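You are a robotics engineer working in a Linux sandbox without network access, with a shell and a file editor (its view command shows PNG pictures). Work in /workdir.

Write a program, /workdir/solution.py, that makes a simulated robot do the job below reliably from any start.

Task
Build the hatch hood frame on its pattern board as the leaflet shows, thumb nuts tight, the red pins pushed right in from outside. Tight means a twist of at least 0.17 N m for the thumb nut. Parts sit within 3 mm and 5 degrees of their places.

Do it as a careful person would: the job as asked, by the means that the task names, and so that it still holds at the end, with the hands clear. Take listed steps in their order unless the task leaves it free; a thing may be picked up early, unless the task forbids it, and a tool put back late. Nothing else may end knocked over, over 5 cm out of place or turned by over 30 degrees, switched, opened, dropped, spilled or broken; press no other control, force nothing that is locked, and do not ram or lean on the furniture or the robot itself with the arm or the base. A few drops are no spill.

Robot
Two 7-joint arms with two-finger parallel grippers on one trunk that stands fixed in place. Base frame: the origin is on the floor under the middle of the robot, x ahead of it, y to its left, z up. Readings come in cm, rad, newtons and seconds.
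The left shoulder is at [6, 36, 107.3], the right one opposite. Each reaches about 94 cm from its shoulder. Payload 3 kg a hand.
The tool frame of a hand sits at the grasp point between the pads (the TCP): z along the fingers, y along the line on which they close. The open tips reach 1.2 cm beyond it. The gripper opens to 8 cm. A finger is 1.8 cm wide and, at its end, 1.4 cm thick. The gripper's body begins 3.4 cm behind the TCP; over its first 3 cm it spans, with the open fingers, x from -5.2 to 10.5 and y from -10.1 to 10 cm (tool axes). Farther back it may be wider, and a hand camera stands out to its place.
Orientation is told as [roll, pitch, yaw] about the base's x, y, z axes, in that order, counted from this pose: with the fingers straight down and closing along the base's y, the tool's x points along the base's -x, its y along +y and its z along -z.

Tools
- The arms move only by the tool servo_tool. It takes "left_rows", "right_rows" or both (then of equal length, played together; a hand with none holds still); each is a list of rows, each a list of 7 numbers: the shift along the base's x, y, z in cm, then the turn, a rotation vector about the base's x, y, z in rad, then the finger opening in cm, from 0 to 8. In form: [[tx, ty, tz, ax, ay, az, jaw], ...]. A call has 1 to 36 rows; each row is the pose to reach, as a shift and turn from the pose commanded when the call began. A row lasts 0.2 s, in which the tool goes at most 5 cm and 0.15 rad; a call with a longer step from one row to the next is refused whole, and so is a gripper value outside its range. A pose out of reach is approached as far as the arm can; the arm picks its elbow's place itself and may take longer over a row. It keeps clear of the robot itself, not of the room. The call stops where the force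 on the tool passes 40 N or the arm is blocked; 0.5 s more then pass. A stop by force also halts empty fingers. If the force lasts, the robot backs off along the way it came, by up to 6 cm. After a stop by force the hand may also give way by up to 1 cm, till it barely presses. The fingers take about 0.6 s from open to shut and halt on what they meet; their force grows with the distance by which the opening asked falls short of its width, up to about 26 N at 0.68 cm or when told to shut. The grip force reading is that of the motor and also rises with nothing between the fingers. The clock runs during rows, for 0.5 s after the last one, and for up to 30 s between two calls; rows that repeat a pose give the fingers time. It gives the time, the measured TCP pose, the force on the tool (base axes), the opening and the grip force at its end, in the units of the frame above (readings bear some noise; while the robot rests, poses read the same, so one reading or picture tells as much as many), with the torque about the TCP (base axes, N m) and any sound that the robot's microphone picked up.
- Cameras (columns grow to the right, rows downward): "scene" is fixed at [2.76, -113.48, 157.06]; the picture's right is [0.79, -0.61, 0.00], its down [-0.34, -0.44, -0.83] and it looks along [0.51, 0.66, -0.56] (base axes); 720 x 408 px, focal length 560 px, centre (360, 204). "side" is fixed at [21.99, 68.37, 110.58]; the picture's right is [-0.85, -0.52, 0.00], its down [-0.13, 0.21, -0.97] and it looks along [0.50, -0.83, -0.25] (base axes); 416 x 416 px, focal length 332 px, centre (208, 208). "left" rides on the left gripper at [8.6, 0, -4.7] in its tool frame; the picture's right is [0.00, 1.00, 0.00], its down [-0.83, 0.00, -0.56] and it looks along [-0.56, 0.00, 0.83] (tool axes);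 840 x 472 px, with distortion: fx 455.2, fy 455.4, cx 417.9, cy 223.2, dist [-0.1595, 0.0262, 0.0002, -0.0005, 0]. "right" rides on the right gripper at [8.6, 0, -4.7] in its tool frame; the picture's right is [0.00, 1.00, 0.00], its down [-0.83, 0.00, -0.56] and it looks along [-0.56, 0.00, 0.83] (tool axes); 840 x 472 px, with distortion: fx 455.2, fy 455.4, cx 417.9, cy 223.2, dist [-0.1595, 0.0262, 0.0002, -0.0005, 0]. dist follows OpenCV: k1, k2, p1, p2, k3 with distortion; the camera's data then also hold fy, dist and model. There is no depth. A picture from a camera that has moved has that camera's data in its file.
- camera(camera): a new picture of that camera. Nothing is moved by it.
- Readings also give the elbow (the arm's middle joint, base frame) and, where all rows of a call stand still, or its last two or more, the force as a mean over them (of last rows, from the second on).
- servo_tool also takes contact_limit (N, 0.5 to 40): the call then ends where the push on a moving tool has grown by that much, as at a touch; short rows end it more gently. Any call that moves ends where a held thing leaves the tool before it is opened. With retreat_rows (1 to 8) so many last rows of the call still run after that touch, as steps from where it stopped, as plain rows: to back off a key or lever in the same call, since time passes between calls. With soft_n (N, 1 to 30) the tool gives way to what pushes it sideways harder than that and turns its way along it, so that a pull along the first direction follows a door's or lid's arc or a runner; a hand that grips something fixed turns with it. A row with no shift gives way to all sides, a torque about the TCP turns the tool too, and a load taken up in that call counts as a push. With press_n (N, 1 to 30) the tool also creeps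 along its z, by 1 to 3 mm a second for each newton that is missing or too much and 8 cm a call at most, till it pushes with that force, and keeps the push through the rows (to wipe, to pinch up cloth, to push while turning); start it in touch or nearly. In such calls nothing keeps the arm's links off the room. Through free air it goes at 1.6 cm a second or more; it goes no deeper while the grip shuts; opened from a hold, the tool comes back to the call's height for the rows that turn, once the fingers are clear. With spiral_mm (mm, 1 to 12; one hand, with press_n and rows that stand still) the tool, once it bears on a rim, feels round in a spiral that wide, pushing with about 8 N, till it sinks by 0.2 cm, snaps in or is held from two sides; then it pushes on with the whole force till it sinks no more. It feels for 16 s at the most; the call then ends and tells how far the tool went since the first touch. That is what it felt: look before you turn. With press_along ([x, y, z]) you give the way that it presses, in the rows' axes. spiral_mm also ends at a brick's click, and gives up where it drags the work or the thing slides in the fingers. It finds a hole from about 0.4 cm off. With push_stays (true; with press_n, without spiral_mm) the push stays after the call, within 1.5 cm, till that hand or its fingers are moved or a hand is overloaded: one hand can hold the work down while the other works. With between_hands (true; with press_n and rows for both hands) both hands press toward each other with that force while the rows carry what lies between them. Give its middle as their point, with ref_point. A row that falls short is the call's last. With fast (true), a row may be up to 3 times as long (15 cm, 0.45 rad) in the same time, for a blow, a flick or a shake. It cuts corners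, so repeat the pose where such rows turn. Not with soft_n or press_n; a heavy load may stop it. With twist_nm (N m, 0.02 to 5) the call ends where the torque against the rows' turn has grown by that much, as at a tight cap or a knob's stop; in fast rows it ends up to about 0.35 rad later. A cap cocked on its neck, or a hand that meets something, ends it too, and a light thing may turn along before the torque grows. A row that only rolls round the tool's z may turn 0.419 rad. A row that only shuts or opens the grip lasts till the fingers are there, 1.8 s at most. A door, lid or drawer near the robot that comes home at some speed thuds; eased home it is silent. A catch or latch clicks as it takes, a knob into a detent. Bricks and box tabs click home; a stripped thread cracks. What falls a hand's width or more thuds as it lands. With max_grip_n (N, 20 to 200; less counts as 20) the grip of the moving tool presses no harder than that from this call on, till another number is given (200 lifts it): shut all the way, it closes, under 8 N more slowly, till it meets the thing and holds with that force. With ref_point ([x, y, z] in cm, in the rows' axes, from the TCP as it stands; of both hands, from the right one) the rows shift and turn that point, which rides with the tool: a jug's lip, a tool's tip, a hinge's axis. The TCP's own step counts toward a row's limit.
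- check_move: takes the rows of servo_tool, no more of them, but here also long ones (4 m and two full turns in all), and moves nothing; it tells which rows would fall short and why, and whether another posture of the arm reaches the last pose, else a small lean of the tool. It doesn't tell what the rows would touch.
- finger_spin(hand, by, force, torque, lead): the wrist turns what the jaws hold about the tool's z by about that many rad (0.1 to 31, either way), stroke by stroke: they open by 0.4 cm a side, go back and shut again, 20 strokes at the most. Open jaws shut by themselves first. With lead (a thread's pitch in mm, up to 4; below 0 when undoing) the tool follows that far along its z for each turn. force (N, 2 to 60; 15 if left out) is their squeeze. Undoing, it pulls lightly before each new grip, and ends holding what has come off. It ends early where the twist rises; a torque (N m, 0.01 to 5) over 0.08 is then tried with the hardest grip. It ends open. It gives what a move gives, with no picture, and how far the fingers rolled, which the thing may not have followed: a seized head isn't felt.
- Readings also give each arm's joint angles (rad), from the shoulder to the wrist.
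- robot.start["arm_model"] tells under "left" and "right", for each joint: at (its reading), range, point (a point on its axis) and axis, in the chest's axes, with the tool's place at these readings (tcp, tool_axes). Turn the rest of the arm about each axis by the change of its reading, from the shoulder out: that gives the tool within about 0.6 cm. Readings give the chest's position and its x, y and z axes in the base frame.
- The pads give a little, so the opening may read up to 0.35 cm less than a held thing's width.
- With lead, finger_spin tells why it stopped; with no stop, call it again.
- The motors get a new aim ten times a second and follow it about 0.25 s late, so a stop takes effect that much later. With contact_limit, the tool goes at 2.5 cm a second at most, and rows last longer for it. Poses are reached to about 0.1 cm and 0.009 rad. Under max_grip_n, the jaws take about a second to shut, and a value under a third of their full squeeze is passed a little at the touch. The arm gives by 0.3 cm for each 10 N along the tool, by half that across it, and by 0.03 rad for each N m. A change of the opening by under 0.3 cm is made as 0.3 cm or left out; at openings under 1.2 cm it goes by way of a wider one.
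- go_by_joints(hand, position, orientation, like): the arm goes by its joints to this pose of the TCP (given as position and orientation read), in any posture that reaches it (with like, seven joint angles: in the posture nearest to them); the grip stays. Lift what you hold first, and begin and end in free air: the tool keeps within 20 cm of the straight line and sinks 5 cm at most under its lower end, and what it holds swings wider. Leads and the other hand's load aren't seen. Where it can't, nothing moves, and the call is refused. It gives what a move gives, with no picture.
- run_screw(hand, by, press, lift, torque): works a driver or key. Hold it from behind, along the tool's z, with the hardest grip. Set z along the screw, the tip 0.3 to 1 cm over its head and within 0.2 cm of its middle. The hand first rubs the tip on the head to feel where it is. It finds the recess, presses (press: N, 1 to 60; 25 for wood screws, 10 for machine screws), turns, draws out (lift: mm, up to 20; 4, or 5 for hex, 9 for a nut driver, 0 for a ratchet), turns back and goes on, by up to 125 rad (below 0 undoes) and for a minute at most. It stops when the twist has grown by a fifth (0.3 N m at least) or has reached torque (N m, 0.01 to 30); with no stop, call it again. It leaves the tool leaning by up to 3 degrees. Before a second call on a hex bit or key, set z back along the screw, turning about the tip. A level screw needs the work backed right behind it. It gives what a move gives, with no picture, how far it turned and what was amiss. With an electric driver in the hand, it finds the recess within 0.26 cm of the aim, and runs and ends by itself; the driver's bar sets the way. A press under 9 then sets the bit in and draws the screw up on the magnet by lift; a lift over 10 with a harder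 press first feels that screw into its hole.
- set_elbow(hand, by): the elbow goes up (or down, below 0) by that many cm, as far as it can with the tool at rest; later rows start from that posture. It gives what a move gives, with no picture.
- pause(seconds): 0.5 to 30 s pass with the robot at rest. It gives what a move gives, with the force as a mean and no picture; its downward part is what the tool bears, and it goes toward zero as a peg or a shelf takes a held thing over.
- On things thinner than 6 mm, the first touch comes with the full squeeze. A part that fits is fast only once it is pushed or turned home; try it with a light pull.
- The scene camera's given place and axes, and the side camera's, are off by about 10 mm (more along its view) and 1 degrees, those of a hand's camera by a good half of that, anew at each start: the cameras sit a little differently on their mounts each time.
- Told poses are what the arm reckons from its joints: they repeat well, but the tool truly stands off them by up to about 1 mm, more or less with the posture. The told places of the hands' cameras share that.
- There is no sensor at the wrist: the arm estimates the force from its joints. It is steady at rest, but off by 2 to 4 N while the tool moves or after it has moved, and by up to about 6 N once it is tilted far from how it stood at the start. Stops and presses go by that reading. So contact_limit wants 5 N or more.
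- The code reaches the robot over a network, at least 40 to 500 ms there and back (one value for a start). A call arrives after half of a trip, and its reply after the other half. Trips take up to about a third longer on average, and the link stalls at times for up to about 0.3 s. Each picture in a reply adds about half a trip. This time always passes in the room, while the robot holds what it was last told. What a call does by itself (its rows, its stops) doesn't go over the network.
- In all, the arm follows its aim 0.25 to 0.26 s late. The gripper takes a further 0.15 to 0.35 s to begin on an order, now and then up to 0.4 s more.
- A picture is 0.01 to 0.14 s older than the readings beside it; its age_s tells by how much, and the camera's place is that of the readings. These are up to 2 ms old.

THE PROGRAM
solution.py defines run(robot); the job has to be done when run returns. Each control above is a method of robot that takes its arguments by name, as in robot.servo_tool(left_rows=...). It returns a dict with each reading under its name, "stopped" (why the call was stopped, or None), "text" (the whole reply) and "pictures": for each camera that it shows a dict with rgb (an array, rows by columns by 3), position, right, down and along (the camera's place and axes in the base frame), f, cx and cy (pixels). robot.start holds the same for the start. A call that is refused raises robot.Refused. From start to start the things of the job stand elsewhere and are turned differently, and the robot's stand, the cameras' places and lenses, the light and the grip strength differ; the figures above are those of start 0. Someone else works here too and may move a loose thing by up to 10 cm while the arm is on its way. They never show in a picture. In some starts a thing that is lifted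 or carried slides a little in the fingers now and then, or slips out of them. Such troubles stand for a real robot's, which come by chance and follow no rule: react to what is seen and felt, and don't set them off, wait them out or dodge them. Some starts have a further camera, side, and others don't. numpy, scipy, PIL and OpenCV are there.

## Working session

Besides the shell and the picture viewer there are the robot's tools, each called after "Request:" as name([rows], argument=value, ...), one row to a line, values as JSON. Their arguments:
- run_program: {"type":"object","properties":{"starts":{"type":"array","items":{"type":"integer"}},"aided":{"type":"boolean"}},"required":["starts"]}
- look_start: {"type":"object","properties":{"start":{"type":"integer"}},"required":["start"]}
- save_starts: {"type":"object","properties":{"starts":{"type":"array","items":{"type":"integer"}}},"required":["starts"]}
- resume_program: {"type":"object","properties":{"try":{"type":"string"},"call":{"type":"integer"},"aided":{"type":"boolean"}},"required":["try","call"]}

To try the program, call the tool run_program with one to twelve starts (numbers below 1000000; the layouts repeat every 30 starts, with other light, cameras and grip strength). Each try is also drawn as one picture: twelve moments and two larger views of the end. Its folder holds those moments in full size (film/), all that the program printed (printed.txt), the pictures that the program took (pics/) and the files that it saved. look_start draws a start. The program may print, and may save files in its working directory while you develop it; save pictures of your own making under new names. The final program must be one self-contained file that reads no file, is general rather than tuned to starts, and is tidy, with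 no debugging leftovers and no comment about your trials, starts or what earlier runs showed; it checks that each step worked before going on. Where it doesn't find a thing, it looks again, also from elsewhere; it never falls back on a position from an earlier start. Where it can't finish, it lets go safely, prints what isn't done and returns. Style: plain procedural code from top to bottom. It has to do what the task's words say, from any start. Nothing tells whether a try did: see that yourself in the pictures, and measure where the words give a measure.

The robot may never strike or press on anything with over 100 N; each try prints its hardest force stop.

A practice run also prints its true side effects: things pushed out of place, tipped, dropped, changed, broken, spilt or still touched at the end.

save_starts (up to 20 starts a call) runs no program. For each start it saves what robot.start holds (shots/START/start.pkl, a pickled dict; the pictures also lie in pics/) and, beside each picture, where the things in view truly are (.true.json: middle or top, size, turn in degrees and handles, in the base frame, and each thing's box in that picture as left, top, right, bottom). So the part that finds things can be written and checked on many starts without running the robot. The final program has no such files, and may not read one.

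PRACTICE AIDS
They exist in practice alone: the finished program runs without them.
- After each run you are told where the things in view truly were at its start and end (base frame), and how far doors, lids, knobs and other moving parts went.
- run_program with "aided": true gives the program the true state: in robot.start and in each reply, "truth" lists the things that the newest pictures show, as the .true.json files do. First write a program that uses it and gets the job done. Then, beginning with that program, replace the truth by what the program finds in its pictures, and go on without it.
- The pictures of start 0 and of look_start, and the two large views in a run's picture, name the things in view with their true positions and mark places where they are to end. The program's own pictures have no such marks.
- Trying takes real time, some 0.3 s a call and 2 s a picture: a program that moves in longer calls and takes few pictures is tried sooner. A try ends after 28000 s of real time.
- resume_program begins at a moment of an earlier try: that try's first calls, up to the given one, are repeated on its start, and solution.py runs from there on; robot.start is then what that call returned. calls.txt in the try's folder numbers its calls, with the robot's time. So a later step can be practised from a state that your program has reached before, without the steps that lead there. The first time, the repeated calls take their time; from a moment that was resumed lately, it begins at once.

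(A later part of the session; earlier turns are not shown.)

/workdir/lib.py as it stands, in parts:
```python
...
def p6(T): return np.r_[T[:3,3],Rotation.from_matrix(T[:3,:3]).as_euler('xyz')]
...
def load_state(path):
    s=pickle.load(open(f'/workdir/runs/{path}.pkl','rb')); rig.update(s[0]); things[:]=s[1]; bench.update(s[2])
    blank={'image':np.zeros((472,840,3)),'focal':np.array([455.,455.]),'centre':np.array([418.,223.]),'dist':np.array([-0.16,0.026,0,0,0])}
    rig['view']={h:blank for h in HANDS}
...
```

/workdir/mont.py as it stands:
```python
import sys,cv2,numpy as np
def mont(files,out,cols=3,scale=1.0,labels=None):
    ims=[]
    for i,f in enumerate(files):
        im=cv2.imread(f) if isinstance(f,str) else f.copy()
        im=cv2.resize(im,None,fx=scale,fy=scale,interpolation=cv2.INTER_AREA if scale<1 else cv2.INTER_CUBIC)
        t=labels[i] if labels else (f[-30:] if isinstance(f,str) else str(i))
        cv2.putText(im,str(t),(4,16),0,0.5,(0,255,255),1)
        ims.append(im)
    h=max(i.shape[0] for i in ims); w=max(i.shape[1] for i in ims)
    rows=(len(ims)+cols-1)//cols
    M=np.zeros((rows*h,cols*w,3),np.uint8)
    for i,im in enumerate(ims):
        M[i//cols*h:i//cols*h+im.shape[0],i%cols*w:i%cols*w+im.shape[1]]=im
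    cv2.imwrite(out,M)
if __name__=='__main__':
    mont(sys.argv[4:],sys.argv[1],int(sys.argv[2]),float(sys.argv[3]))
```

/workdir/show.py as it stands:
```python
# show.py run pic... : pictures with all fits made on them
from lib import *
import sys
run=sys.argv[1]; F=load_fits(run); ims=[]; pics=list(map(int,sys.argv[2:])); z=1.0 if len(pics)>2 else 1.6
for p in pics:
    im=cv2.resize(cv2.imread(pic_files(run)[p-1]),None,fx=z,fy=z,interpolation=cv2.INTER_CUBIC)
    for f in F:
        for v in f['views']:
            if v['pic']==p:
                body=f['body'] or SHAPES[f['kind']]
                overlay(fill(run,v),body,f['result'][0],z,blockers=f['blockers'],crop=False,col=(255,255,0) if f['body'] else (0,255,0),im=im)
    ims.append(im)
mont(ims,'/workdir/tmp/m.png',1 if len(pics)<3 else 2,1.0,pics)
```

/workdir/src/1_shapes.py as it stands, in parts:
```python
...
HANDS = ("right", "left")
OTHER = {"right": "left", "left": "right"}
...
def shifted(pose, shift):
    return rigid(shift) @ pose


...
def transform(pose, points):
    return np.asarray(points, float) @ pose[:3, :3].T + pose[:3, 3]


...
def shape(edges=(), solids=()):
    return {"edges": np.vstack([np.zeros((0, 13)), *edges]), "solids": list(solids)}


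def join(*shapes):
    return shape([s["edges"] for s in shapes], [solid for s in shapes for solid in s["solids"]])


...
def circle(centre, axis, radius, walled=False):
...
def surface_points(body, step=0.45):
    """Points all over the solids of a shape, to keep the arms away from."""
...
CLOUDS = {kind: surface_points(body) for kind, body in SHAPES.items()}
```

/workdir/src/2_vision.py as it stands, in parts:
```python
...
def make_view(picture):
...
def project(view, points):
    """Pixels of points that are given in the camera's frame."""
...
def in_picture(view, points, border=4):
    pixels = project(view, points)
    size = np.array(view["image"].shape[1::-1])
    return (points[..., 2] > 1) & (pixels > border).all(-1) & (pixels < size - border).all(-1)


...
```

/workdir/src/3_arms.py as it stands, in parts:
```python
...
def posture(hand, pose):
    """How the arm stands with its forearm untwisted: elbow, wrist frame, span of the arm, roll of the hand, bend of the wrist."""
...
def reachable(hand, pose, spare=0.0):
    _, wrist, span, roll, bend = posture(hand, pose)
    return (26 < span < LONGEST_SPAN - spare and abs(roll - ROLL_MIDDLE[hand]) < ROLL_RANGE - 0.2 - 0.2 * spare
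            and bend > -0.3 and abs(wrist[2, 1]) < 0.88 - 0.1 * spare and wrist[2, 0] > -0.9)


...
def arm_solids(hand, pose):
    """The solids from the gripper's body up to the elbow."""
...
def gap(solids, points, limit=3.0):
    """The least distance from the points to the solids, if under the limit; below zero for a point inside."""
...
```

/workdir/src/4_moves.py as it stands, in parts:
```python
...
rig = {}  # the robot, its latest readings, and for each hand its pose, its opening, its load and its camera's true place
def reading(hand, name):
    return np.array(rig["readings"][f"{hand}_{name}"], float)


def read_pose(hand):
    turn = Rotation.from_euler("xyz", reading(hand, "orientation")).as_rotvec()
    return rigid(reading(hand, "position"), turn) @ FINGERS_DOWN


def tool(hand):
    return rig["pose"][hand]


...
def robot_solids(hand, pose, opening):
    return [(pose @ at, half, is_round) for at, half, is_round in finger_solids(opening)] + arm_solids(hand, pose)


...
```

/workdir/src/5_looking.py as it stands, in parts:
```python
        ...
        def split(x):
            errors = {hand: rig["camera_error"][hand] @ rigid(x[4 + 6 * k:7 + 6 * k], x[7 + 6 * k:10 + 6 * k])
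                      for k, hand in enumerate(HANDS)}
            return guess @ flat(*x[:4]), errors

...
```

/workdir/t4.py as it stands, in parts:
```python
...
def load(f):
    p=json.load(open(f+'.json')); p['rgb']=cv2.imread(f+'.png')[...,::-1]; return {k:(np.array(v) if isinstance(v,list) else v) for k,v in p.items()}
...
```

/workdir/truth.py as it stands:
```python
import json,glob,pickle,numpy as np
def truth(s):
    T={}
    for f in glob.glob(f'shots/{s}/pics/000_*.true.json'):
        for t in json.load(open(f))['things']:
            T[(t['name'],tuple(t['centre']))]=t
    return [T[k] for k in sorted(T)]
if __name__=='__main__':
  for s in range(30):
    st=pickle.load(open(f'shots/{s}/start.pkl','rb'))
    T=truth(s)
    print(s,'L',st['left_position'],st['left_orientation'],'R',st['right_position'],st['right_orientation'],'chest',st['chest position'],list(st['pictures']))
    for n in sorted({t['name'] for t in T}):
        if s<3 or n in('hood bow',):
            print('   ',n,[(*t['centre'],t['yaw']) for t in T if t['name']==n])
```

```bash
cd /workdir && export OMP_NUM_THREADS=1 OPENBLAS_NUM_THREADS=1; cat t16.py | head -40; ls runs/016_start15/*.pkl runs/016_start8/t*.pkl runs/016_start9/t*.pkl | tr '\n' ' '; cat > t20.py <<'E'
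from lib import *
import sys
def why(hand,pose,opening,part):
    solids=robot_solids(hand,pose,opening); print('posture',posture(hand,pose)[2:],posture(hand,pose)[1][2,:2],reachable(hand,pose))
    other=OTHER[hand]
    items=[(t['kind'],transform(t['pose'],CLOUDS[t['kind']])) for t in things if t is not part]+[('otherarm',surface_points(shape(solids=robot_solids(other,tool(other),8)),2.0))]
    for name,P in items:
        g=[(round(gap([s],P),2),k) for k,s in enumerate(solids)]
        if min(g)[0]<1.4: print('  ',name,P.mean(0),sorted(g)[:2])
if __name__=='__main__':
  for st in sys.argv[1:]:
    load_state(st)
    for h in HANDS:
        if rig['held'][h]: print(st,h,p6(tool(h)),'other',p6(tool(OTHER[h]))); why(h,shifted(tool(h),-3.8*Z),2,rig['held'][h])
E
python t20.py 016_start15/t287 $(cd runs; ls 016_start8/t*.pkl 016_start14/t*.pkl| sed 's/.pkl//')
```

```text
from lib import *
import time
load_state('014_start0/s5'); t=time.time()
r=choose('mount',goals_for('mount',1,1)); print(r[0],r[1]['use'],p6(r[1]['pose']),p6(r[2]['pose']),r[4],time.time()-t)
load_state('014_start0/s6')
for i in range(3):
    t=time.time(); r=choose('mount',goals_for('mount',1,1)); print(r[0],r[1]['use'],p6(r[1]['pose']),p6(r[2]['pose']),r[4],time.time()-t); r[3]['pose']=r[2]['pose']
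for t in things:
    if t['kind']=='nut' and t['built']: h,s=strokes(t); print(h,len(s),yaw_and_lean(h,s[0]))
for sx in SIGNS:
    h,s=strokes({'pose':bench['board']@flat(sx*5.8,13,1.7)}); print(h,len(s),yaw_and_lean(h,s[0]))
runs/016_start15/crash.pkl runs/016_start15/fits.pkl runs/016_start15/log.pkl runs/016_start15/s0.pkl runs/016_start15/s1.pkl runs/016_start15/s2.pkl runs/016_start15/t287.pkl runs/016_start8/t1193.pkl runs/016_start9/t1179.pkl runs/016_start9/t1326.pkl runs/016_start9/t1496.pkl runs/016_start9/t1660.pkl runs/016_start9/t983.pkl 016_start15/t287 left [86.504  1.987 82.638  3.142 -0.7   -0.005] other [72.03  -8.654 92.216 -3.14   0.499 -2.355]
posture (np.float64(70.25208100495281), np.float64(-2.4819664043664194), np.float64(0.30564452978224477)) [-0.509  0.395] True
   pad [75.916  2.074 75.873] [(np.float64(0.91), 0), (np.float64(0.91), 3)]
   otherarm [ 56.235 -17.012 109.349] [(np.float64(0.9), 14), (3.0, 0)]
016_start14/t301 left [86.24   2.264 82.653  3.142 -0.7    0.009] other [71.75  -8.453 92.23   3.141  0.5   -2.355]
posture (np.float64(69.94215809955392), np.float64(-2.463905611555192), np.float64(0.29366452069176496)) [-0.502  0.404] True
   pad [75.562  2.179 75.888] [(np.float64(0.92), 0), (np.float64(0.92), 3)]
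   otherarm [ 55.992 -16.882 109.369] [(np.float64(0.78), 14), (3.0, 0)]
016_start8/t1193 right [ 86.789 -13.081  96.813  -2.637  -0.132  -1.636] other [79.     3.036 96.273 -3.141  0.499  1.964]
posture (np.float64(67.47639582837381), np.float64(1.1368710861619062), np.float64(0.6298402730878149)) [-0.38  -0.321] True
   otherarm [ 65.577  16.253 110.919] [(np.float64(0.69), 15), (3.0, 0)]
```

```bash
cd /workdir && export OMP_NUM_THREADS=1 OPENBLAS_NUM_THREADS=1; cat > t21.py <<'E'
from lib import *
import sys
for run,i in (('016_start12',708),('016_start16',190),('016_start16',438),('016_start7',871),('016_start9',829),('015_start6',720)):
    L=pickle.load(open(f'runs/{run}/log.pkl','rb')); R=rig['readings']=dict(L[0][2])
    for n,kw,r in L[1:i+1]:
        if isinstance(r,dict): R.update(r)
    print(run,i,L[i][0],[l[:170] for l in L[i][2]['text'].split('\n') if 'reach' in l or 'leant' in l])
    for h in HANDS:
        P=read_pose(h); e,w,span,roll,bend=posture(h,P)
        print('  ',h,p6(P),'q',R[h+'_joint angles'],'elbow',R[h+'_elbow'],e.round(0),'span %.0f bend %.2f'%(span,bend),w[2,:2])
    S={h:robot_solids(h,read_pose(h),8) for h in HANDS}
    print('   gap',sorted((round(gap([a],surface_points(shape(solids=[b]),1.0),20),1),i,j) for i,a in enumerate(S['left']) for j,b in enumerate(S['right']))[:3])
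print([ (j['range']) for j in L[0][2]['arm_model']['right']['joints']] if 'joints' in L[0][2]['arm_model']['right'] else L[0][2]['arm_model']['right'])
E
python t21.py | sed 's/np.float64//g'| cut -c1-700
```

```text
016_start12 708 servo_tool ['right hand out of reach, approached as far as the arm can: row 8 (row 8: the arm would meet the other arm; short by 1.0 cm and 0.07 rad)']
   right [ 58.22  -22.42   97.15   -3.081   0.302  -2.124] q [-0.049, 0.024, 0.29, 2.4, 0.346, 0.482, -1.054] elbow [14.8, -34.11, 138.7] [ 16. -39. 138.] span 41 bend 0.45 [-0.247  0.175]
   left [ 64.99  -11.24   96.73   -3.138   0.      1.566] q [0.588, 0.784, 0.134, 1.169, -0.099, 1.197, -0.855] elbow [28.79, 19.51, 123.89] [ 28.  18. 124.] span 68 bend 1.20 [ 0.003 -0.002]
   gap [((3.8), 7, 7), ((3.9), 7, 8), ((4.2), 8, 8)]
016_start16 190 servo_tool ['left hand out of reach, approached as far as the arm can: row 17 (row 17: the arm would meet the other arm; short by 1.0 cm and 0.017 rad)']
   right [ 64.61  -23.91   82.54   -3.142   0.499  -3.14 ] q [0.513, 0.559, -0.136, 2.208, 0.976, -0.147, -0.586] elbow [27.22, -25.41, 129.8] [ 27. -27. 130.] span 44 bend -0.17 [-0.458 -0.138]
   left [67.19  -8.64  96.23  -3.114  0.229  1.685] q [0.246, 0.754, 0.478, 1.365, -0.155, 0.958, -0.792] elbow [31.21, 25.7, 125.29] [ 30.  24. 126.] span 65 bend 0.95 [-0.125 -0.191]
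   gap [((3.1), 3, 9), ((3.8), 3, 7), ((4.4), 4, 9)]
016_start16 438 servo_tool ['right hand out of reach, approached as far as the arm can: row 14 (row 14: joint 1 at its end (1 is at the shoulder); short by 1.2 cm and 0.052 rad)']
   right [ 77.01  -13.36   86.39   -3.015   0.379   2.185] q [2.861, -1.52, -1.637, 1.182, -1.826, 1.758, 1.854] elbow [38.6, -36.91, 108.4] [ 31. -19. 119.] span 66 bend 1.03 [ 0.052 -0.385]
   left [ 42.11   41.3   106.98   -3.138   0.     -3.142] q [0.257, -0.611, -0.374, 2.621, -0.232, 1.108, 0.052] elbow [-4.7, 41.88, 137.61] [ -4.  35. 138.] span 34 bend 1.08 [ 0.001 -0.004]
   gap [(20, 0, 0), (20, 0, 1), (20, 0, 2)]
016_start7 871 servo_tool ['right hand out of reach, approached as far as the arm can: row 33 (row 33: joint 1, 2 at its end (1 is at the shoulder); short by 1.0 cm and 0.017 rad)']
   right [49.13   9.78  82.59  -3.142  0.    -2.339] q [2.857, -1.724, -1.557, 1.805, -1.717, 1.62, 0.71] elbow [38.3, -36.9, 102.61] [ 23. -18. 129.] span 54 bend 0.65 [-0. -0.]
   left [ 41.99   41.37  106.96    3.138   0.     -3.14 ] q [0.12, -0.592, -0.248, 2.628, -0.159, 1.094, -0.012] elbow [-4.71, 39.31, 137.99] [ -4.  34. 138.] span 34 bend 1.08 [-0.001  0.004]
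   gap [((14.4), 9, 14), ((15.6), 7, 14), ((15.8), 6, 14)]
016_start9 829 servo_tool []
   right [55.73   4.87  77.25   3.127  0.171 -0.777] q [0.363, 0.782, 0.316, 1.778, -0.093, 0.658, -1.695] elbow [31.1, -23.7, 124.2] [ 30. -23. 124.] span 57 bend 0.65 [0.045 0.165]
   left [ 42.02   41.41  107.05   -3.142  -0.002  -3.139] q [-0.119, -0.572, -0.028, 2.627, -0.017, 1.089, -0.131] elbow [-4.11, 35.01, 138.3] [ -4.  34. 138.] span 34 bend 1.09 [0.002 0.   ]
   gap [(20, 0, 0), (20, 0, 1), (20, 0, 2)]
015_start6 720 servo_tool ['the left forearm leant on something, up to 42 N']
   right [ 41.97  -41.42  106.92   -3.14    0.002   3.139] q [-0.009, -0.579, -0.129, 2.634, -0.082, 1.084, -0.077] elbow [-4.5, -37.0, 138.2] [ -4. -34. 138.] span 34 bend 1.08 [-0.002 -0.002]
   left [86.37   5.65  79.49  -2.622 -0.264 -1.716] q [0.433, 1.232, -0.106, 1.009, 0.515, 0.37, 1.491] elbow [35.91, 23.07, 109.99] [ 37.  27. 110.] span 69 bend 0.33 [-0.519 -0.17 ]
   gap [(20, 0, 0), (20, 0, 1), (20, 0, 2)]
{'at': [-0.08814, -0.37106, 0.03246, 2.60787, 0.01536, 0.90495, -0.0658], 'range': [[-2.86234, 2.86234], [-1.72788, 1.72788], [-2.86234, 2.86234], [0.10472, 3.03687], [-2.86234, 2.86234], [-0.57596, 3.12414], [-3.64774, 2.07694]], 'point': [[6.0, -36.0, 0.0], [6.0, -36.0, 0.0], [-5.41, -34.99, 29.45], [2.27, -35.4, 32.44], [37.48, -37.65, 15.19], [37.48, -37.65, 15.19], [46.26, -38.23, 4.49]], 'axis': [[0.0, 0.0, 1.0], [0.0881, 0.9961, 0.0], [-0.3611, 0.0319, 0.932], [0.0579, 0.9983, -0.0118], [0.7844, -0.0528, -0.618], [0.0673, 0.9977, 0.0002], [-0.0003, 0.0003, -1.0]], 'slides': [False, False, False, False, False, False, False], 'tcp': [46.26, -38.23, -5.51], 'tool_axes': [[-1.0, 0.0015, 0
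```

```bash
cd /workdir && export OMP_NUM_THREADS=1 OPENBLAS_NUM_THREADS=1; cat > t22.py <<'E'
from lib import *
import sys
for run in sorted(glob.glob('runs/016_*')):
    L=pickle.load(open(f'{run}/log.pkl','rb')); R=rig['readings']=dict(L[0][2]); prev={h:np.array(R[h+'_joint angles']) for h in HANDS}; pp={h:read_pose(h) for h in HANDS}; k=0; ne=0; dev=[]
    for i,(n,kw,r) in enumerate(L[1:],1):
        if not isinstance(r,dict) or n=='camera': continue
        R.update(r); ne+=n=='set_elbow'
        for h in HANDS:
            q=np.array(R[h+'_joint angles']); P=read_pose(h)
            if n=='set_elbow' and kw['hand']==h: dev.append(norm(reading(h,'elbow')-posture(h,P)[0]))
            if abs(q[0])>1.3 and abs(prev[h][0])<=1.3 and k<3: k+=1; print(run[9:],i,n[:5],h,prev[h][:3],'->',q[:3],p6(pp[h]).round(1),p6(P).round(1))
            prev[h]=q; pp[h]=P
    print(run[9:],'set_elbow',ne,'left after',np.round(np.percentile(dev+[0],[50,90,100]),1))
E
python t22.py | cut -c1-220
```

```text
start1 set_elbow 16 left after [ 4.6  8.1 16.9]
start10 set_elbow 22 left after [ 6.2  7.1 11. ]
start11 set_elbow 15 left after [ 4.8  6.5 11.4]
start12 set_elbow 24 left after [ 5.7  8.9 12. ]
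start13 set_elbow 15 left after [5.1 7.9 7.9]
start14 set_elbow 16 left after [5.4 7.2 9.7]
start15 set_elbow 12 left after [ 5.7  9.1 10.4]
start16 218 servo right [ 0.454  0.513 -0.066] -> [ 2.269  0.728 -2.489] [ 62.3 -24.   82.6   3.1   0.5   3.1] [ 41.9 -41.3 107.    3.1   0.    3.1]
start16 set_elbow 20 left after [ 5.2  7.3 22.3]
start3 set_elbow 14 left after [5.3 7.5 8.5]
start7 851 servo right [ 0.213 -0.012  0.18 ] -> [ 2.738 -1.126 -2.171] [ 50.9 -16.8  93.4   3.1   0.5  -2.7] [ 75.6 -21.6  93.4   3.1   0.5  -0.8]
start7 set_elbow 27 left after [ 4.4  7.6 11.3]
start8 set_elbow 19 left after [5.3 6.6 9.8]
start9 set_elbow 20 left after [4.1 6.9 8.6]
```

View /workdir/start0/pics/000_scene.png

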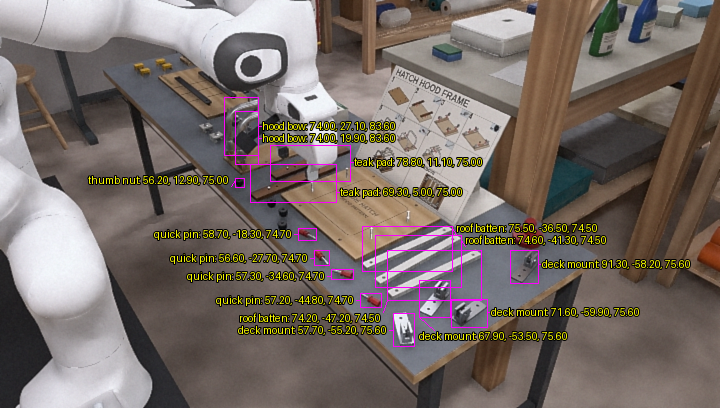

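```bash
cd /workdir && export OMP_NUM_THREADS=1 OPENBLAS_NUM_THREADS=1; python - <<'E' | sed 's/np.float64//g'
from t20 import *
load_state('015_start6/crash')
L=pickle.load(open(f'runs/015_start6/log.pkl','rb')); R=rig['readings']=dict(L[0][2])
for i,(n,kw,r) in enumerate(L[1:725],1):
    if isinstance(r,dict): R.update(r)
    if i in(716,717,718,720,723,724):
        P=read_pose('left'); print(i,n,p6(P),R['left_joint angles'],R['left_elbow'],R['left_wrist_force']); 
        if i in (718,720): why('left',P,2,None); print(posture('left',P)[1][:3,3])
E
grep -E "=====plan" runs/015_start6/notes.txt | awk '$1>690 && $1<730' | cut -c1-220; ls runs/015_start6/film/
```

```text
716 servo_tool [86.24   7.61  79.35  -2.62  -0.258 -1.718] [0.405, 1.197, -0.086, 1.073, 0.529, 0.34, 1.438] [36.1, 23.9, 111.2] [-1.1, 2.6, -2.7]
717 camera [86.24   7.61  79.35  -2.62  -0.258 -1.718] [0.405, 1.197, -0.086, 1.073, 0.529, 0.34, 1.438] [36.1, 23.9, 111.2] [-1.1, 2.6, -2.7]
718 servo_tool [86.36   5.82  79.38  -2.62  -0.258 -1.716] [0.435, 1.232, -0.108, 1.014, 0.515, 0.363, 1.489] [35.9, 23.1, 110.13] [-0.5, 1.7, -0.8]
posture ((69.04903202606476), (1.7539076029686997), (0.3200938602479244)) [-0.521 -0.163] True
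   pin [86.756  3.443 78.54 ] [((0.21), 0), ((0.35), 3)]
[69.45  13.366 92.149]
720 servo_tool [86.37   5.65  79.49  -2.622 -0.264 -1.716] [0.433, 1.232, -0.106, 1.009, 0.515, 0.37, 1.491] [35.91, 23.07, 109.99] [-0.8, 1.1, 0.0]
posture ((69.09873534708854), (1.7533725103747146), (0.3250097798313072)) [-0.519 -0.17 ] True
   mount [85.526  1.926 77.342] [((1.34), 0), ((1.55), 3)]
   pin [86.756  3.443 78.54 ] [((0.15), 0), ((0.41), 3)]
[69.498 13.272 92.264]
723 servo_tool [86.44   4.81  79.46  -2.636 -0.25  -1.718] [0.452, 1.26, -0.133, 0.953, 0.494, 0.41, 1.532] [35.8, 22.8, 109.12] [-11.1, 20.4, 1.3]
724 servo_tool [86.44   4.81  79.46  -2.636 -0.25  -1.72 ] [0.45, 1.262, -0.133, 0.953, 0.494, 0.41, 1.531] [35.8, 22.8, 109.12] [-11.3, 18.5, 1.7]
 698   1400 p110 =====plan pin 1 1 left fit [-1.927  0.     0.792  3.142 -0.3   -0.   ] from [57.248 -7.166 74.807 -0.014] to [86.761  2.877 78.54   0.5    0.    -1.562] False
 728   1460 p117 =====plan pin 1 -1 right fit [-2.038  0.     0.865  3.142 -0.5   -0.   ] from [ 54.424 -16.965  74.647  -1.516] to [ 86.817 -25.1    78.54   -0.4     0.      1.565] False
00_0s.png
01_44s.png
02_94s.png
03_200s.png
04_285s.png
05_396s.png
06_542s.png
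07_746s.png
08_978s.png
09_1207s.png
10_1413s.png
11_1595s.png
```

```bash
cd /workdir && export OMP_NUM_THREADS=1 OPENBLAS_NUM_THREADS=1; python - <<'E' | sed 's/np.float64//g'
from t20 import *
load_state('015_start6/crash')
L=pickle.load(open(f'runs/015_start6/log.pkl','rb')); R=rig['readings']=dict(L[0][2])
for t in things:
    if t['kind'] in('bow','rack'): print(t['kind'],p6(t['pose']),t['built'])
for i,(n,kw,r) in enumerate(L[1:725],1):
    if isinstance(r,dict): R.update(r)
    if i in(716,720):
        P=read_pose('left'); S=arm_solids('left',P); w=posture('left',P)[1]; print(w[:3].round(2))
        for t in things:
            if t['kind']=='bow':
                C=transform(t['pose'],CLOUDS['bow']); print([round(gap([s],C,20),1) for s in S[-4:]]); l=transform(inv(w),C); k=norm(l,axis=1).argmin(); print(l[k],C[k])
E
python -c "
import cv2
im=cv2.imread('/workdir/runs/015_start6/film/10_1413s.png'); print(im.shape)"
```

```text
rack [73.944 28.436 73.951  0.     0.    -0.001] False
bow [ 86.836 -11.106  76.877   0.004  -0.003   0.001] True
bow [ 64.817 -11.047  76.913  -0.003   0.002   0.004] True
[[-0.84  0.27  0.46 69.27]
 [ 0.15  0.95 -0.29 14.93]
 [-0.52 -0.18 -0.84 92.17]]
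[(8.9), (14.7), 20, 20]
[-14.166  -6.705  14.332] [86.015  2.35  88.654]
[(8.1), (6.2), (17.0), (16.9)]
[  3.638 -12.011   4.513] [65.006  2.783 88.666]
[[-0.84  0.3   0.46 69.5 ]
 [ 0.17  0.94 -0.3  13.27]
 [-0.52 -0.17 -0.84 92.26]]
[(7.7), (14.0), 20, 20]
[-13.694  -4.993  13.863] [85.851  2.145 88.604]
[(6.9), (4.8), (15.6), (15.8)]
[  3.465 -10.659   4.175] [65.353  2.609 88.774]
(400, 640, 3)
```

View /workdir/runs/015_start6/film/10_1413s.png

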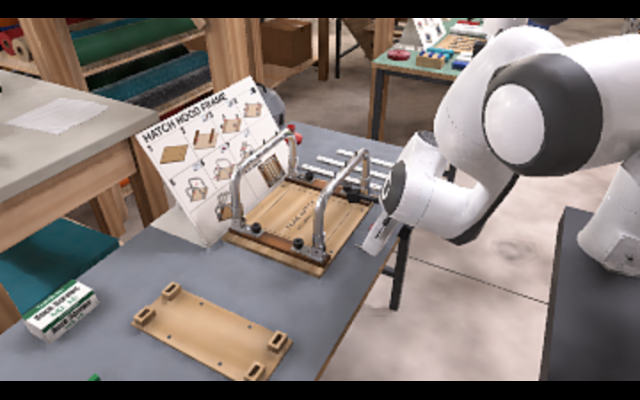

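```bash
cd /workdir && export OMP_NUM_THREADS=1 OPENBLAS_NUM_THREADS=1; ls shots | head -30 | tr '\n' ' '; cat > t23.py <<'E'
from lib import *
ims=[]
for st in (0,1):
  S=pickle.load(open(f'shots/{st}/start.pkl','rb')); rig['readings']=S
  for cam in S['pictures']:
    if cam in HANDS: continue
    v=make_view(S['pictures'][cam]); im=np.ascontiguousarray(v['image'][...,::-1]); z=800/im.shape[1] if cam=='scene' else 1.1; im=cv2.resize(im,None,fx=z,fy=z)
    for h,col in zip(HANDS,((0,255,0),(0,0,255))):
        P=surface_points(shape(solids=arm_solids(h,read_pose(h))[-3:-1]),1.3); c=transform(inv(v['eye']),P); u=project(v,c)[in_picture(v,c)]*z
        for p in u: cv2.circle(im,(int(p[0]),int(p[1])),1,col,-1)
    ims.append(im)
mont(ims,'tmp/m.png',2)
E
python t23.py
```

```text
0 1 10 11 12 13 14 15 16 17 18 19 2 20 21 22 23 24 25 26 27 28 29 3 4 5 6 7 8 9 
```

View /workdir/tmp/m.png

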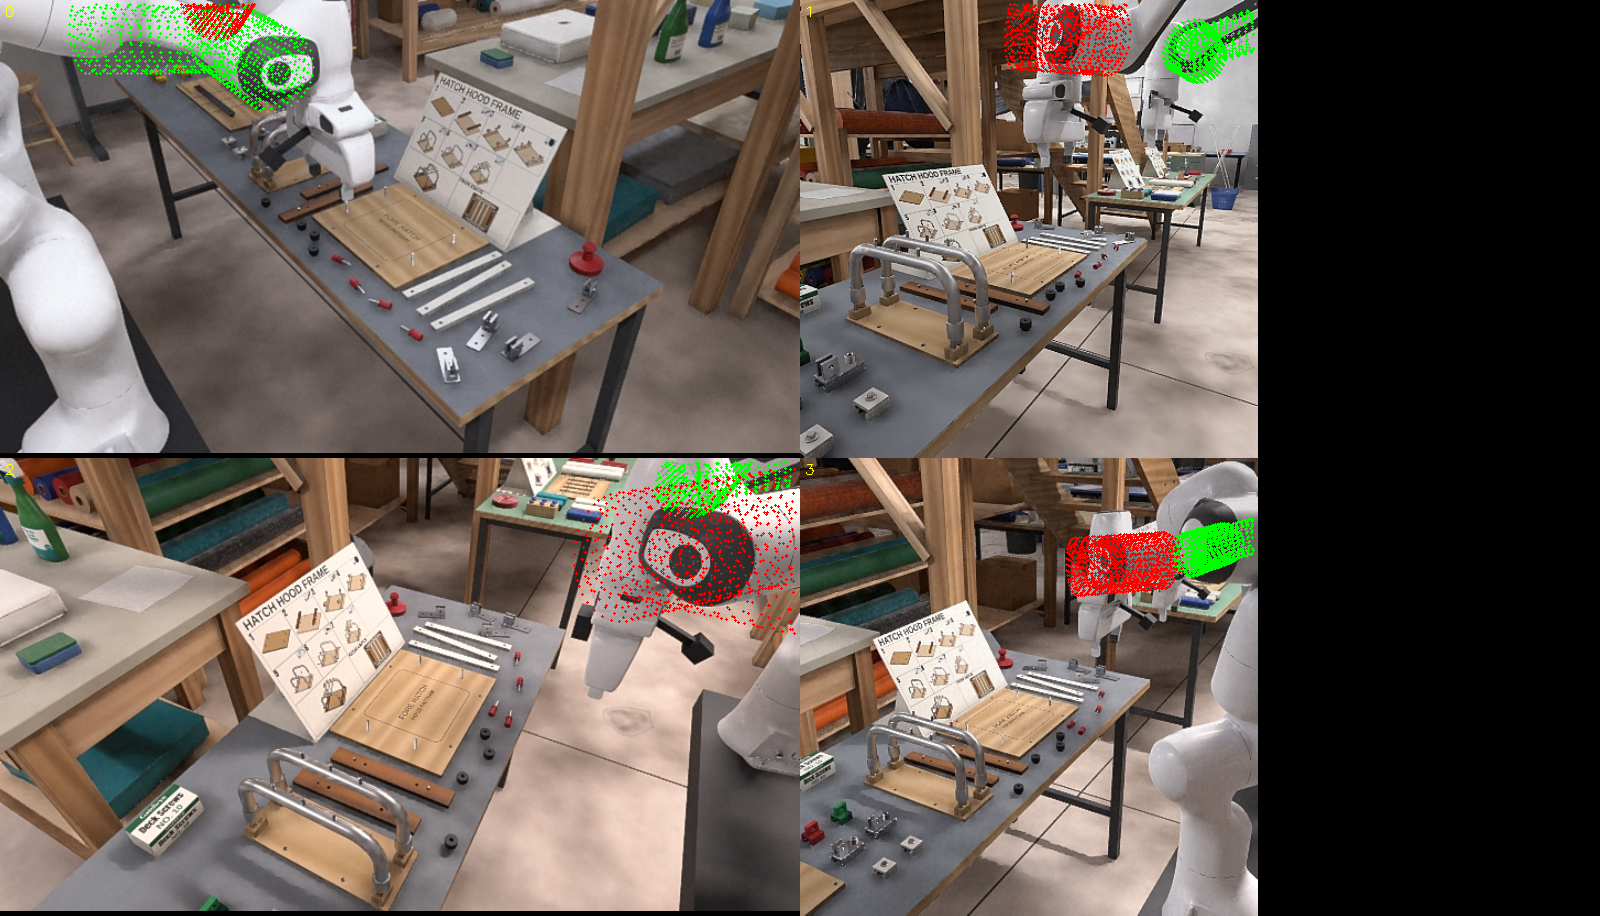

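```bash
cd /workdir && f(){ grep -vE "STATE|found|changed by as much|truth|anchor" runs/016_start$1/notes.txt | awk -v a=$2 -v b=$3 '$1+0>=a && $1+0<=b' | cut -c1-170; }; echo == 16; f 16 225 250;  f 16 415 436; echo == 9; grep -B8 -m1 "TROUBLE" runs/016_start9/notes.txt | grep -v truth| cut -c1-170; f 9 490 560 | head -30; echo == 10; grep -B4 "TROUBLE" runs/016_start10/notes.txt | grep -vE "truth|anchor" | cut -c1-190
```

```text
== 16
 227    448 p69 measure nut 0.527 103 [ 0.007 -0.018 -0.043  0.01   0.016  0.   ] near 0.53 far 0.53 colour 0.50
 227    448 p69 align [-0.007  0.018 -1.457] [-0.01  -0.016  0.   ]
 229    449 p70 measure nut 0.504 105 [-0.003  0.003 -0.037  0.001  0.002  0.   ] near 0.50 far 0.50 colour 0.50
 229    449 p70 align [ 0.003 -0.003  0.037] [-0.001 -0.002  0.   ]
 230    451 p70 feel False 0.463 [-3.6  3.   7.2]
 231    452 p70 pushed 0.313
 233    453 p71 measure nut 0.504 102 [-0.046 -0.024  0.008  0.008  0.024 -0.   ] near 0.50 far 0.51 colour 0.50
 233    453 p71 align [0.049 0.021 0.029] [-0.008 -0.026  0.   ]
 235    454 p72 measure nut 0.535 103 [ 0.014  0.004  0.01   0.003 -0.001  0.   ] near 0.54 far 0.53 colour 0.50
 235    454 p72 align [-0.014 -0.004 -0.01 ] [-0.003  0.001  0.   ]
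 236    456 p72 feel False -0.052 [-1.4  1.6  1. ]
 236    456 p72 pushed -0.202
 238    459 p72 strokes left 12 0.303 [ 0.075 -0.239  0.   ] -1.127 [-0.226 -0.107  0.   ]
 241    463 p73 feel False -0.036 [-0.3  0.5 -0.4]
 246    471 p73 stroke [2.18, 2.18, 2.18] [-0.12, 0.02, 0.04] [-3.3  3.  -0.6]
== 9
 437    890 p70 stroke [2.18, 2.18, 2.18] [0.01, -0.01, 0.01] [0.9 0.7 1.1]
 443    901 p70 stroke [2.31, 2.31, 2.29] [-0.11, -0.02, 0.02] [3.2 0.7 0.4]
 449    914 p70 stroke [2.26, 2.26, 2.26] [-0.1, -0.03, 0.08] [6.6 0.  0.7]
 455    928 p70 stroke [2.16, 2.16, 2.16] [-0.06, -0.13, -0.04] [ 0.2  0.1 -1. ]
 461    941 p70 stroke [2.16, 2.16, 2.16] [-0.01, 0.02, -0.05] [ 5.3 -0.5  1.9]
 467    955 p70 stroke [2.16, 2.16, 2.16] [-0.01, -0.03, 0.13] [ 3.8 -0.1  1.5]
 473    969 p70 stroke [2.18, 2.18, 2.29] [0.02, 0.2, 0.27] [ 0.7 -0.3 -0.6]
 479    980 p70 stroke [2.16, 2.29, 2.31] [0.11, 0.04, -0.02] [-0.3 -1.9  0.4]
 481    983 p70 TROUBLE the nut did not come tight
 527   1074 p90 =====plan nut 1 -1 right fit [0.    0.    1.9   3.142 0.    0.393] from [55.476  5.008 74.047  0.   ] to [ 81.676 -23.935  77.747   0.      0.      0.002]
 530   1088 p91 measure nut 0.555 121 [0.004 0.063 0.012 0.    0.    0.   ] near 0.56 far 0.56 colour 1.00
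 532   1092 p91 feel False 0.072 [0.4 1.  1.5]
 533   1094 p91 shut 2.31 25.4 [0.4 0.9 1.4]
 536   1101 p92 measure nut 0.524 101 [ 0.221  0.025  0.018  0.009 -0.023 -0.   ] near 0.52 far 0.53 colour 1.00
 536   1101 p92 align [-0.221 -0.025 -1.518] [-0.009  0.023  0.   ]
 538   1103 p93 measure nut 0.506 100 [ 0.011  0.127 -0.042  0.008 -0.004  0.001] near 0.51 far 0.52 colour 1.00
 538   1103 p93 align [-0.012 -0.038 -0.248] [-0.01   0.003  0.   ]
 540   1104 p94 measure nut 0.496 101 [-0.069 -0.008  0.178  0.    -0.004  0.   ] near 0.50 far 0.52 colour 1.00
 540   1104 p94 align [ 0.069  0.009 -0.178] [-0.001  0.004  0.   ]
 542   1106 p95 measure nut 0.504 101 [ 0.071  0.097 -0.118  0.003 -0.004  0.001] near 0.50 far 0.53 colour 1.00
 542   1106 p95 align [-0.099  0.001 -0.21 ] [-0.002  0.004  0.   ]
 544   1108 p96 measure nut 0.463 111 [-0.061 -0.078  0.116 -0.006  0.008 -0.001] near 0.46 far 0.52 colour 1.00
 544   1108 p96 align [ 0.061  0.078 -0.116] [ 0.006 -0.008  0.   ]
 546   1110 p97 measure nut 0.452 101 [ 0.017  0.117 -0.081  0.003 -0.004  0.   ] near 0.45 far 0.51 colour 1.00
 546   1110 p97 align [-0.006  0.052 -0.15 ] [ 0.002 -0.001  0.   ]
 548   1112 p98 measure nut 0.462 111 [-0.045 -0.093  0.092 -0.008  0.007 -0.   ] near 0.46 far 0.51 colour 1.00
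 549   1114 p98 feel True 1.318 [-0.1 -0.8  3.4]
 549   1114 p98 pushed 1.168
 551   1115 p99 measure nut 0.49 102 [-0.029  0.059  0.037  0.004 -0.004 -0.001] near 0.49 far 0.52 colour 1.00
 551   1115 p99 align [ 0.074  0.034 -0.128] [ 0.004 -0.002  0.   ]
 553   1117 p100 measure nut 0.473 102 [-0.103  0.094  0.103  0.002  0.002 -0.001] near 0.47 far 0.53 colour 1.00
 553   1117 p100 align [ 0.104 -0.094 -0.103] [-0.002 -0.002  0.   ]
 555   1119 p101 measure nut 0.542 101 [ 0.231  0.169  0.253  0.013 -0.019 -0.001] near 0.47 far 0.54 colour 1.00
 555   1119 p101 align [-0.23  -0.17  -0.253] [-0.013  0.019  0.   ]
 557   1121 p102 measure nut 0.525 101 [ 0.069  0.099 -0.128  0.008 -0.005  0.001] near 0.52 far 0.52 colour 1.00
 557   1121 p102 align [-0.11  -0.066 -0.237] [-0.011  0.008  0.   ]
 559   1123 p103 measure nut 0.528 101 [ 0.012  0.076 -0.017  0.004 -0.002  0.001] near 0.53 far 0.53 colour 1.00
 559   1123 p103 align [-0.088 -0.034 -0.225] [-0.007  0.009  0.   ]
== 10
 177    389 p61 =====plan mount 1 -1 right fit [5.023 0.    2.312 3.142 0.3   3.142] from [ 64.081 -50.356  74.066   0.526] to [ 81.944 -23.751  76.466   0.      0.      0.018] False
 181    402 p62 measure mount 0.66 391 [-0.27  -0.194  0.023  0.     0.     0.002] near 0.66 far 0.65 colour 1.00
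 183    406 p62 feel False 0.053 [ 0.5 -1.3  3. ]
 184    408 p62 shut 1.92 42.6 [ 1.2 -0.4  3.6]
 185    409 p62 TROUBLE the mount did not come up
--
 457    929 p88 STATE s7
 457    929 p88 =====plan nut 1 -1 right fit [ 0.     0.     1.9    3.142  0.    -0.393] from [56.778  0.899 74.066  0.   ] to [ 81.933 -23.735  77.766   0.      0.      0.018] False
 461    942 p89 measure nut 0.036 121 [-0.011  0.038  0.001  0.     0.     0.   ] near 0.04 far 0.04 colour 0.00
 461    942 p89 TROUBLE the nut is not where it was
```

```bash
cd /workdir && python - <<'E'
import re,glob,numpy as np
np.set_printoptions(precision=2,suppress=True,linewidth=200)
for f in sorted(glob.glob('runs/01[56]_*/notes.txt')):
    nuts=[]; grip=0
    for l in open(f):
        if ' shut ' in l: grip=float(l.split()[5])
        if ' strokes ' in l: nuts.append([l.split()[4][0]+l.split()[5],[],[]])
        elif ' stroke ' in l:
            m=re.findall(r'\[([^\]]*)\]',l); nuts[-1][1].append(eval(m[0])); nuts[-1][2].append(eval(m[1]))
    out=[]
    for name,G,T in nuts:
        G,T=np.array(G),np.array(T)
        if len(G)>6 and np.ptp(G[-1])>0.05: out.append('%s free %.2f±%.2f end %s %s'%(name,T[:-2].mean(),T[:-2].std(),' '.join('%.2f'%x for x in T[-2:].ravel()),''.join('^' if g>G.min()+0.06 else '_' for g in G[-2:].ravel())))
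    if out: print(f[9:16],grip,' | '.join(out[:3]))
E
```

```text
start4/ 37.6 r12 free -0.05±0.06 end 0.20 0.21 -0.01 0.12 0.29 0.35 ^^_^_^ | r37 free -0.03±0.04 end 0.25 0.12 -0.11 0.03 0.08 0.42 _^^^__ | l37 free -0.04±0.11 end -0.12 0.01 0.16 0.24 0.43 0.16 ^_^_^^
start5/ 35.1 l11 free 0.02±0.09 end 0.59 0.13 0.00 0.07 0.62 0.31 _^^^_^
start6/ 38.4 r12 free 0.05±0.08 end 0.68 0.90 0.41 0.77 0.39 0.04 __^_^^ | r37 free 0.19±0.07 end 0.43 0.16 0.53 0.43 0.48 0.53 ^^_^_^ | l37 free -0.07±0.11 end 0.34 0.51 -0.04 0.12 -0.15 0.31 _^^^^_
start10 43.0 l12 free 0.05±0.12 end 0.41 0.10 0.56 -0.09 0.71 0.41 ^^__^^
start11 26.3 l12 free 0.13±0.10 end 0.13 0.33 0.43 0.08 0.37 0.12 ^^_^_^ | r37 free 0.06±0.07 end 0.07 0.06 0.10 0.15 -0.05 0.21 ^^^^^^
start12 23.8 r12 free -0.13±0.09 end 0.04 0.18 0.02 0.03 -0.20 0.22 _^^^^_ | r37 free 0.04±0.07 end 0.04 0.35 0.18 0.20 0.05 0.21 _^^^^_ | l37 free 0.13±0.09 end 0.17 0.42 0.29 0.35 0.12 0.03 ^^^^^^
start13 26.5 l12 free -0.09±0.07 end 0.50 0.38 0.08 -0.03 -0.09 0.37 _^^^^_ | r37 free 0.03±0.07 end -0.17 0.12 -0.02 0.24 0.16 0.10 _^^^^_ | l37 free 0.01±0.08 end -0.07 0.32 0.31 0.24 0.19 -0.01 ^_^_^^
start16 28.4 l12 free -0.08±0.10 end -0.14 0.23 0.31 0.14 0.04 0.07 __^_^^
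start3/ 38.1 r17 free -0.02±0.07 end 0.48 0.23 -0.11 0.22 0.69 0.26 ^^__^^
start7/ 40.6 r12 free -0.07±0.07 end -0.16 -0.04 -0.08 0.50 0.25 -0.11 ^^__^^ | r37 free -0.01±0.07 end -0.14 0.15 0.24 0.20 0.25 -0.12 ^_^_^^ | l37 free 0.01±0.08 end 0.26 0.03 0.18 -0.04 0.38 0.23 ^_^_^^
start8/ 40.2 r17 free -0.13±0.09 end -0.18 0.22 -0.05 -0.06 -0.33 0.51 _^^^_^ | r37 free 0.01±0.10 end 0.15 0.28 0.21 0.52 0.52 0.30 ^_^_^^ | r37 free 0.04±0.11 end 0.02 0.35 0.32 0.34 0.22 0.13 ^_^_^^
start9/ 24.9 l11 free 0.12±0.09 end 0.26 0.30 0.46 0.27 0.51 0.23 ^^__^^ | r37 free -0.02±0.06 end 0.02 0.20 0.27 0.11 0.04 -0.02 __^_^^
```

```bash
cd /workdir && export OMP_NUM_THREADS=1 OPENBLAS_NUM_THREADS=1; python - <<'E'
import pickle,numpy as np
np.set_printoptions(precision=2,suppress=True,linewidth=200)
A=[]
for s in range(30):
    S=pickle.load(open(f'shots/{s}/start.pkl','rb')); A.append(np.r_[S['left_position'],S['left_orientation'],S['right_position'],S['right_orientation']])
A=np.array(A); print(A.min(0)); print(A.max(0))
E
cat t8.py; wc -l simworld.py; head -30 simworld.py; python show.py 016_start12 100 101 102 103 >/dev/null; grep -A12 "did not come up" runs/016_start12/notes.txt | cut -c1-180 | head -12
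```

```text
[ 40.58  -1.37  99.79  -0.01  -0.    -0.    36.48 -49.25  99.27  -0.    -0.    -0.  ]
[ 68.88  10.22 109.51   0.     0.     0.01  50.27 -31.68 109.7    0.     0.     0.  ]
from simworld import *
import simworld
exec(open('src/9_job.py').read())
for s in map(int,sys.argv[2:]):
    np.random.seed(s); world(s); things[0]['built']=True; o=''; t=time.time(); last=None
    for kind,sx,sy in STEPS:
        goals=goals_for(kind,sx,sy)
        if kind!=last and (sys.argv[1]=='all' or kind in sys.argv[1]): o+=' | '+kind
        last=kind
        parts=[p for p in things if p['kind']==kind and not p['built']]; part=parts[0]; goal=goals[len(goals)//2]
        if sys.argv[1]=='all' or kind in sys.argv[1]:
            for it in range(4):
                try: part,h,g,goal,relay=choose(kind,goals)
                except Trouble: o+=' FAIL%s'%p6(parts[0]['pose'])[[0,1,5]]; goal=goals[0]; break
                o+=' %s%s'%(h[0] if relay else h[0].upper(),{'fit':'','watched':'w','shift':'s','drag':'d'}[g['use']])
                if not relay: break
                part['pose']=goal['pose']@flat(*np.random.normal(size=2)*0.12,0,np.random.normal()*0.03)
        part.update(pose=shifted(goal['pose'],-0.8*Z*(kind=='nut')),built=True)
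    print(s,o,'%.0fs'%(time.time()-t),flush=True)
27 simworld.py
from lib import *
from truth import truth
import time,sys
def world(s):
    T=truth(s); yb=-16 if s in(0,3,8) else -11
    things.clear(); bench.update(top=74.0,board=flat(76,yb,75.2))
    def add(k,P): things.append({'kind':k,'pose':P,'built':False})
    add('board',bench['board']); add('rack',flat(74,yb+39.5,74)); add('leaflet',flat(90.2,yb,74.3))
    for t in T:
        c=t['centre']; a=np.radians(t['yaw'])+pi/2
        if t['name']=='teak pad': add('pad',flat(c[0],c[1],74,a))
        if t['name']=='roof batten': add('batten',flat(c[0],c[1],74,a))
        if t['name']=='deck mount': add('mount',flat(c[0],c[1],74,a)@rigid(-2.7*X))
        if t['name']=='quick pin': add('pin',flat(c[0],c[1],74.74,a+pi*np.random.randint(2)))
        if t['name']=='thumb nut': add('nut',flat(c[0],c[1],74))
    for y in (35.9,43.1): add('bow',flat(74,yb+y,74.8,pi/2))
    for p in [(58.5,9),(58.4,14.6),(55.5,4)]: add('nut',flat(p[0],yb+p[1],74))
    P=np.vstack([transform(t['pose'],CLOUDS[t['kind']]) for t in things])[:,:2]; bench['covered']=(P.min(0)-0.01,P.max(0))
    return yb
def goals_for(kind):
    B=bench['board']
    if kind=='pad': return [[{'pose':B@flat(0,sy*13,0,a),'way':3.5*Z} for a in (0,pi)] for sy in SIGNS]
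    if kind=='mount': return [[{'pose':B@flat(sx*5.8,sy*13,1.2,0 if sx>0 else pi),'way':2.3*Z}] for sx,sy in CORNERS]
    if kind=='nut': return [[{'pose':B@flat(sx*5.8,sy*13,1.7,0),'way':1.8*Z}] for sx,sy in CORNERS]
    if kind=='bow': return [[{'pose':B@flat(sx*11,0,1.7,a),'way':3.3*Z,'seat':1} for a in (0,pi)] for sx in SIGNS]
    if kind=='pin': return [[{'pose':B@flat(sx*11,sy*13.94,3.4,-sy*pi/2)@rigid(turn=r*X),'way':2.9*sy*Y} for r in np.arange(-0.7,0.71,0.1)] for sx,sy in CORNERS]
    if kind=='batten': return [[{'pose':B@flat(0,k*5.5,1.7+16.09,a),'way':2*Z} for a in (0,pi)] for k in (1,0,-1)]
 650   1248 p84 TROUBLE the bow did not come up
 650   1248 p84 truth [74.0, 32.1, 83.6]/0.0 [74.0, 24.9, 83.6]/0.0
 650   1248 p84 STATE t1247
 652   1249 p84 !! servo_tool stopped in row 3 (left hand): the force on the tool changed by as much as was asked; the commanded pose now li []
 652   1250 p84 feel True 2.449 [-0.4  1.1  0.5]
 658   1263 p86 found bow 0.53 [73.905 32.014 75.209  0.     0.     1.57 ]
 658   1263 p86 found bow 0.405 [74.062 32.001 74.009  0.     0.    -1.57 ]
 658   1263 p86 =====plan bow 1 0 left watched [ 0.     0.    15.    -3.142  0.    -1.571] from [74.083 24.773 74.809  1.569] to [57.386  2.891 74.009  0.     0.     3.141] True
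 660   1273 p87 measure bow 0.553 197 [ 0.089 -0.065 -0.019  0.     0.     0.001] near 0.55 far 0.55 colour 1.00
 662   1276 p87 feel False -0.02 [-0.5  1.3  3.3]
 663   1278 p87 shut 2.16 24.2 [-0.5  1.3  3.3]
 666   1286 p87 feel False 0.171 [-0.8  1.2  2.8]
```

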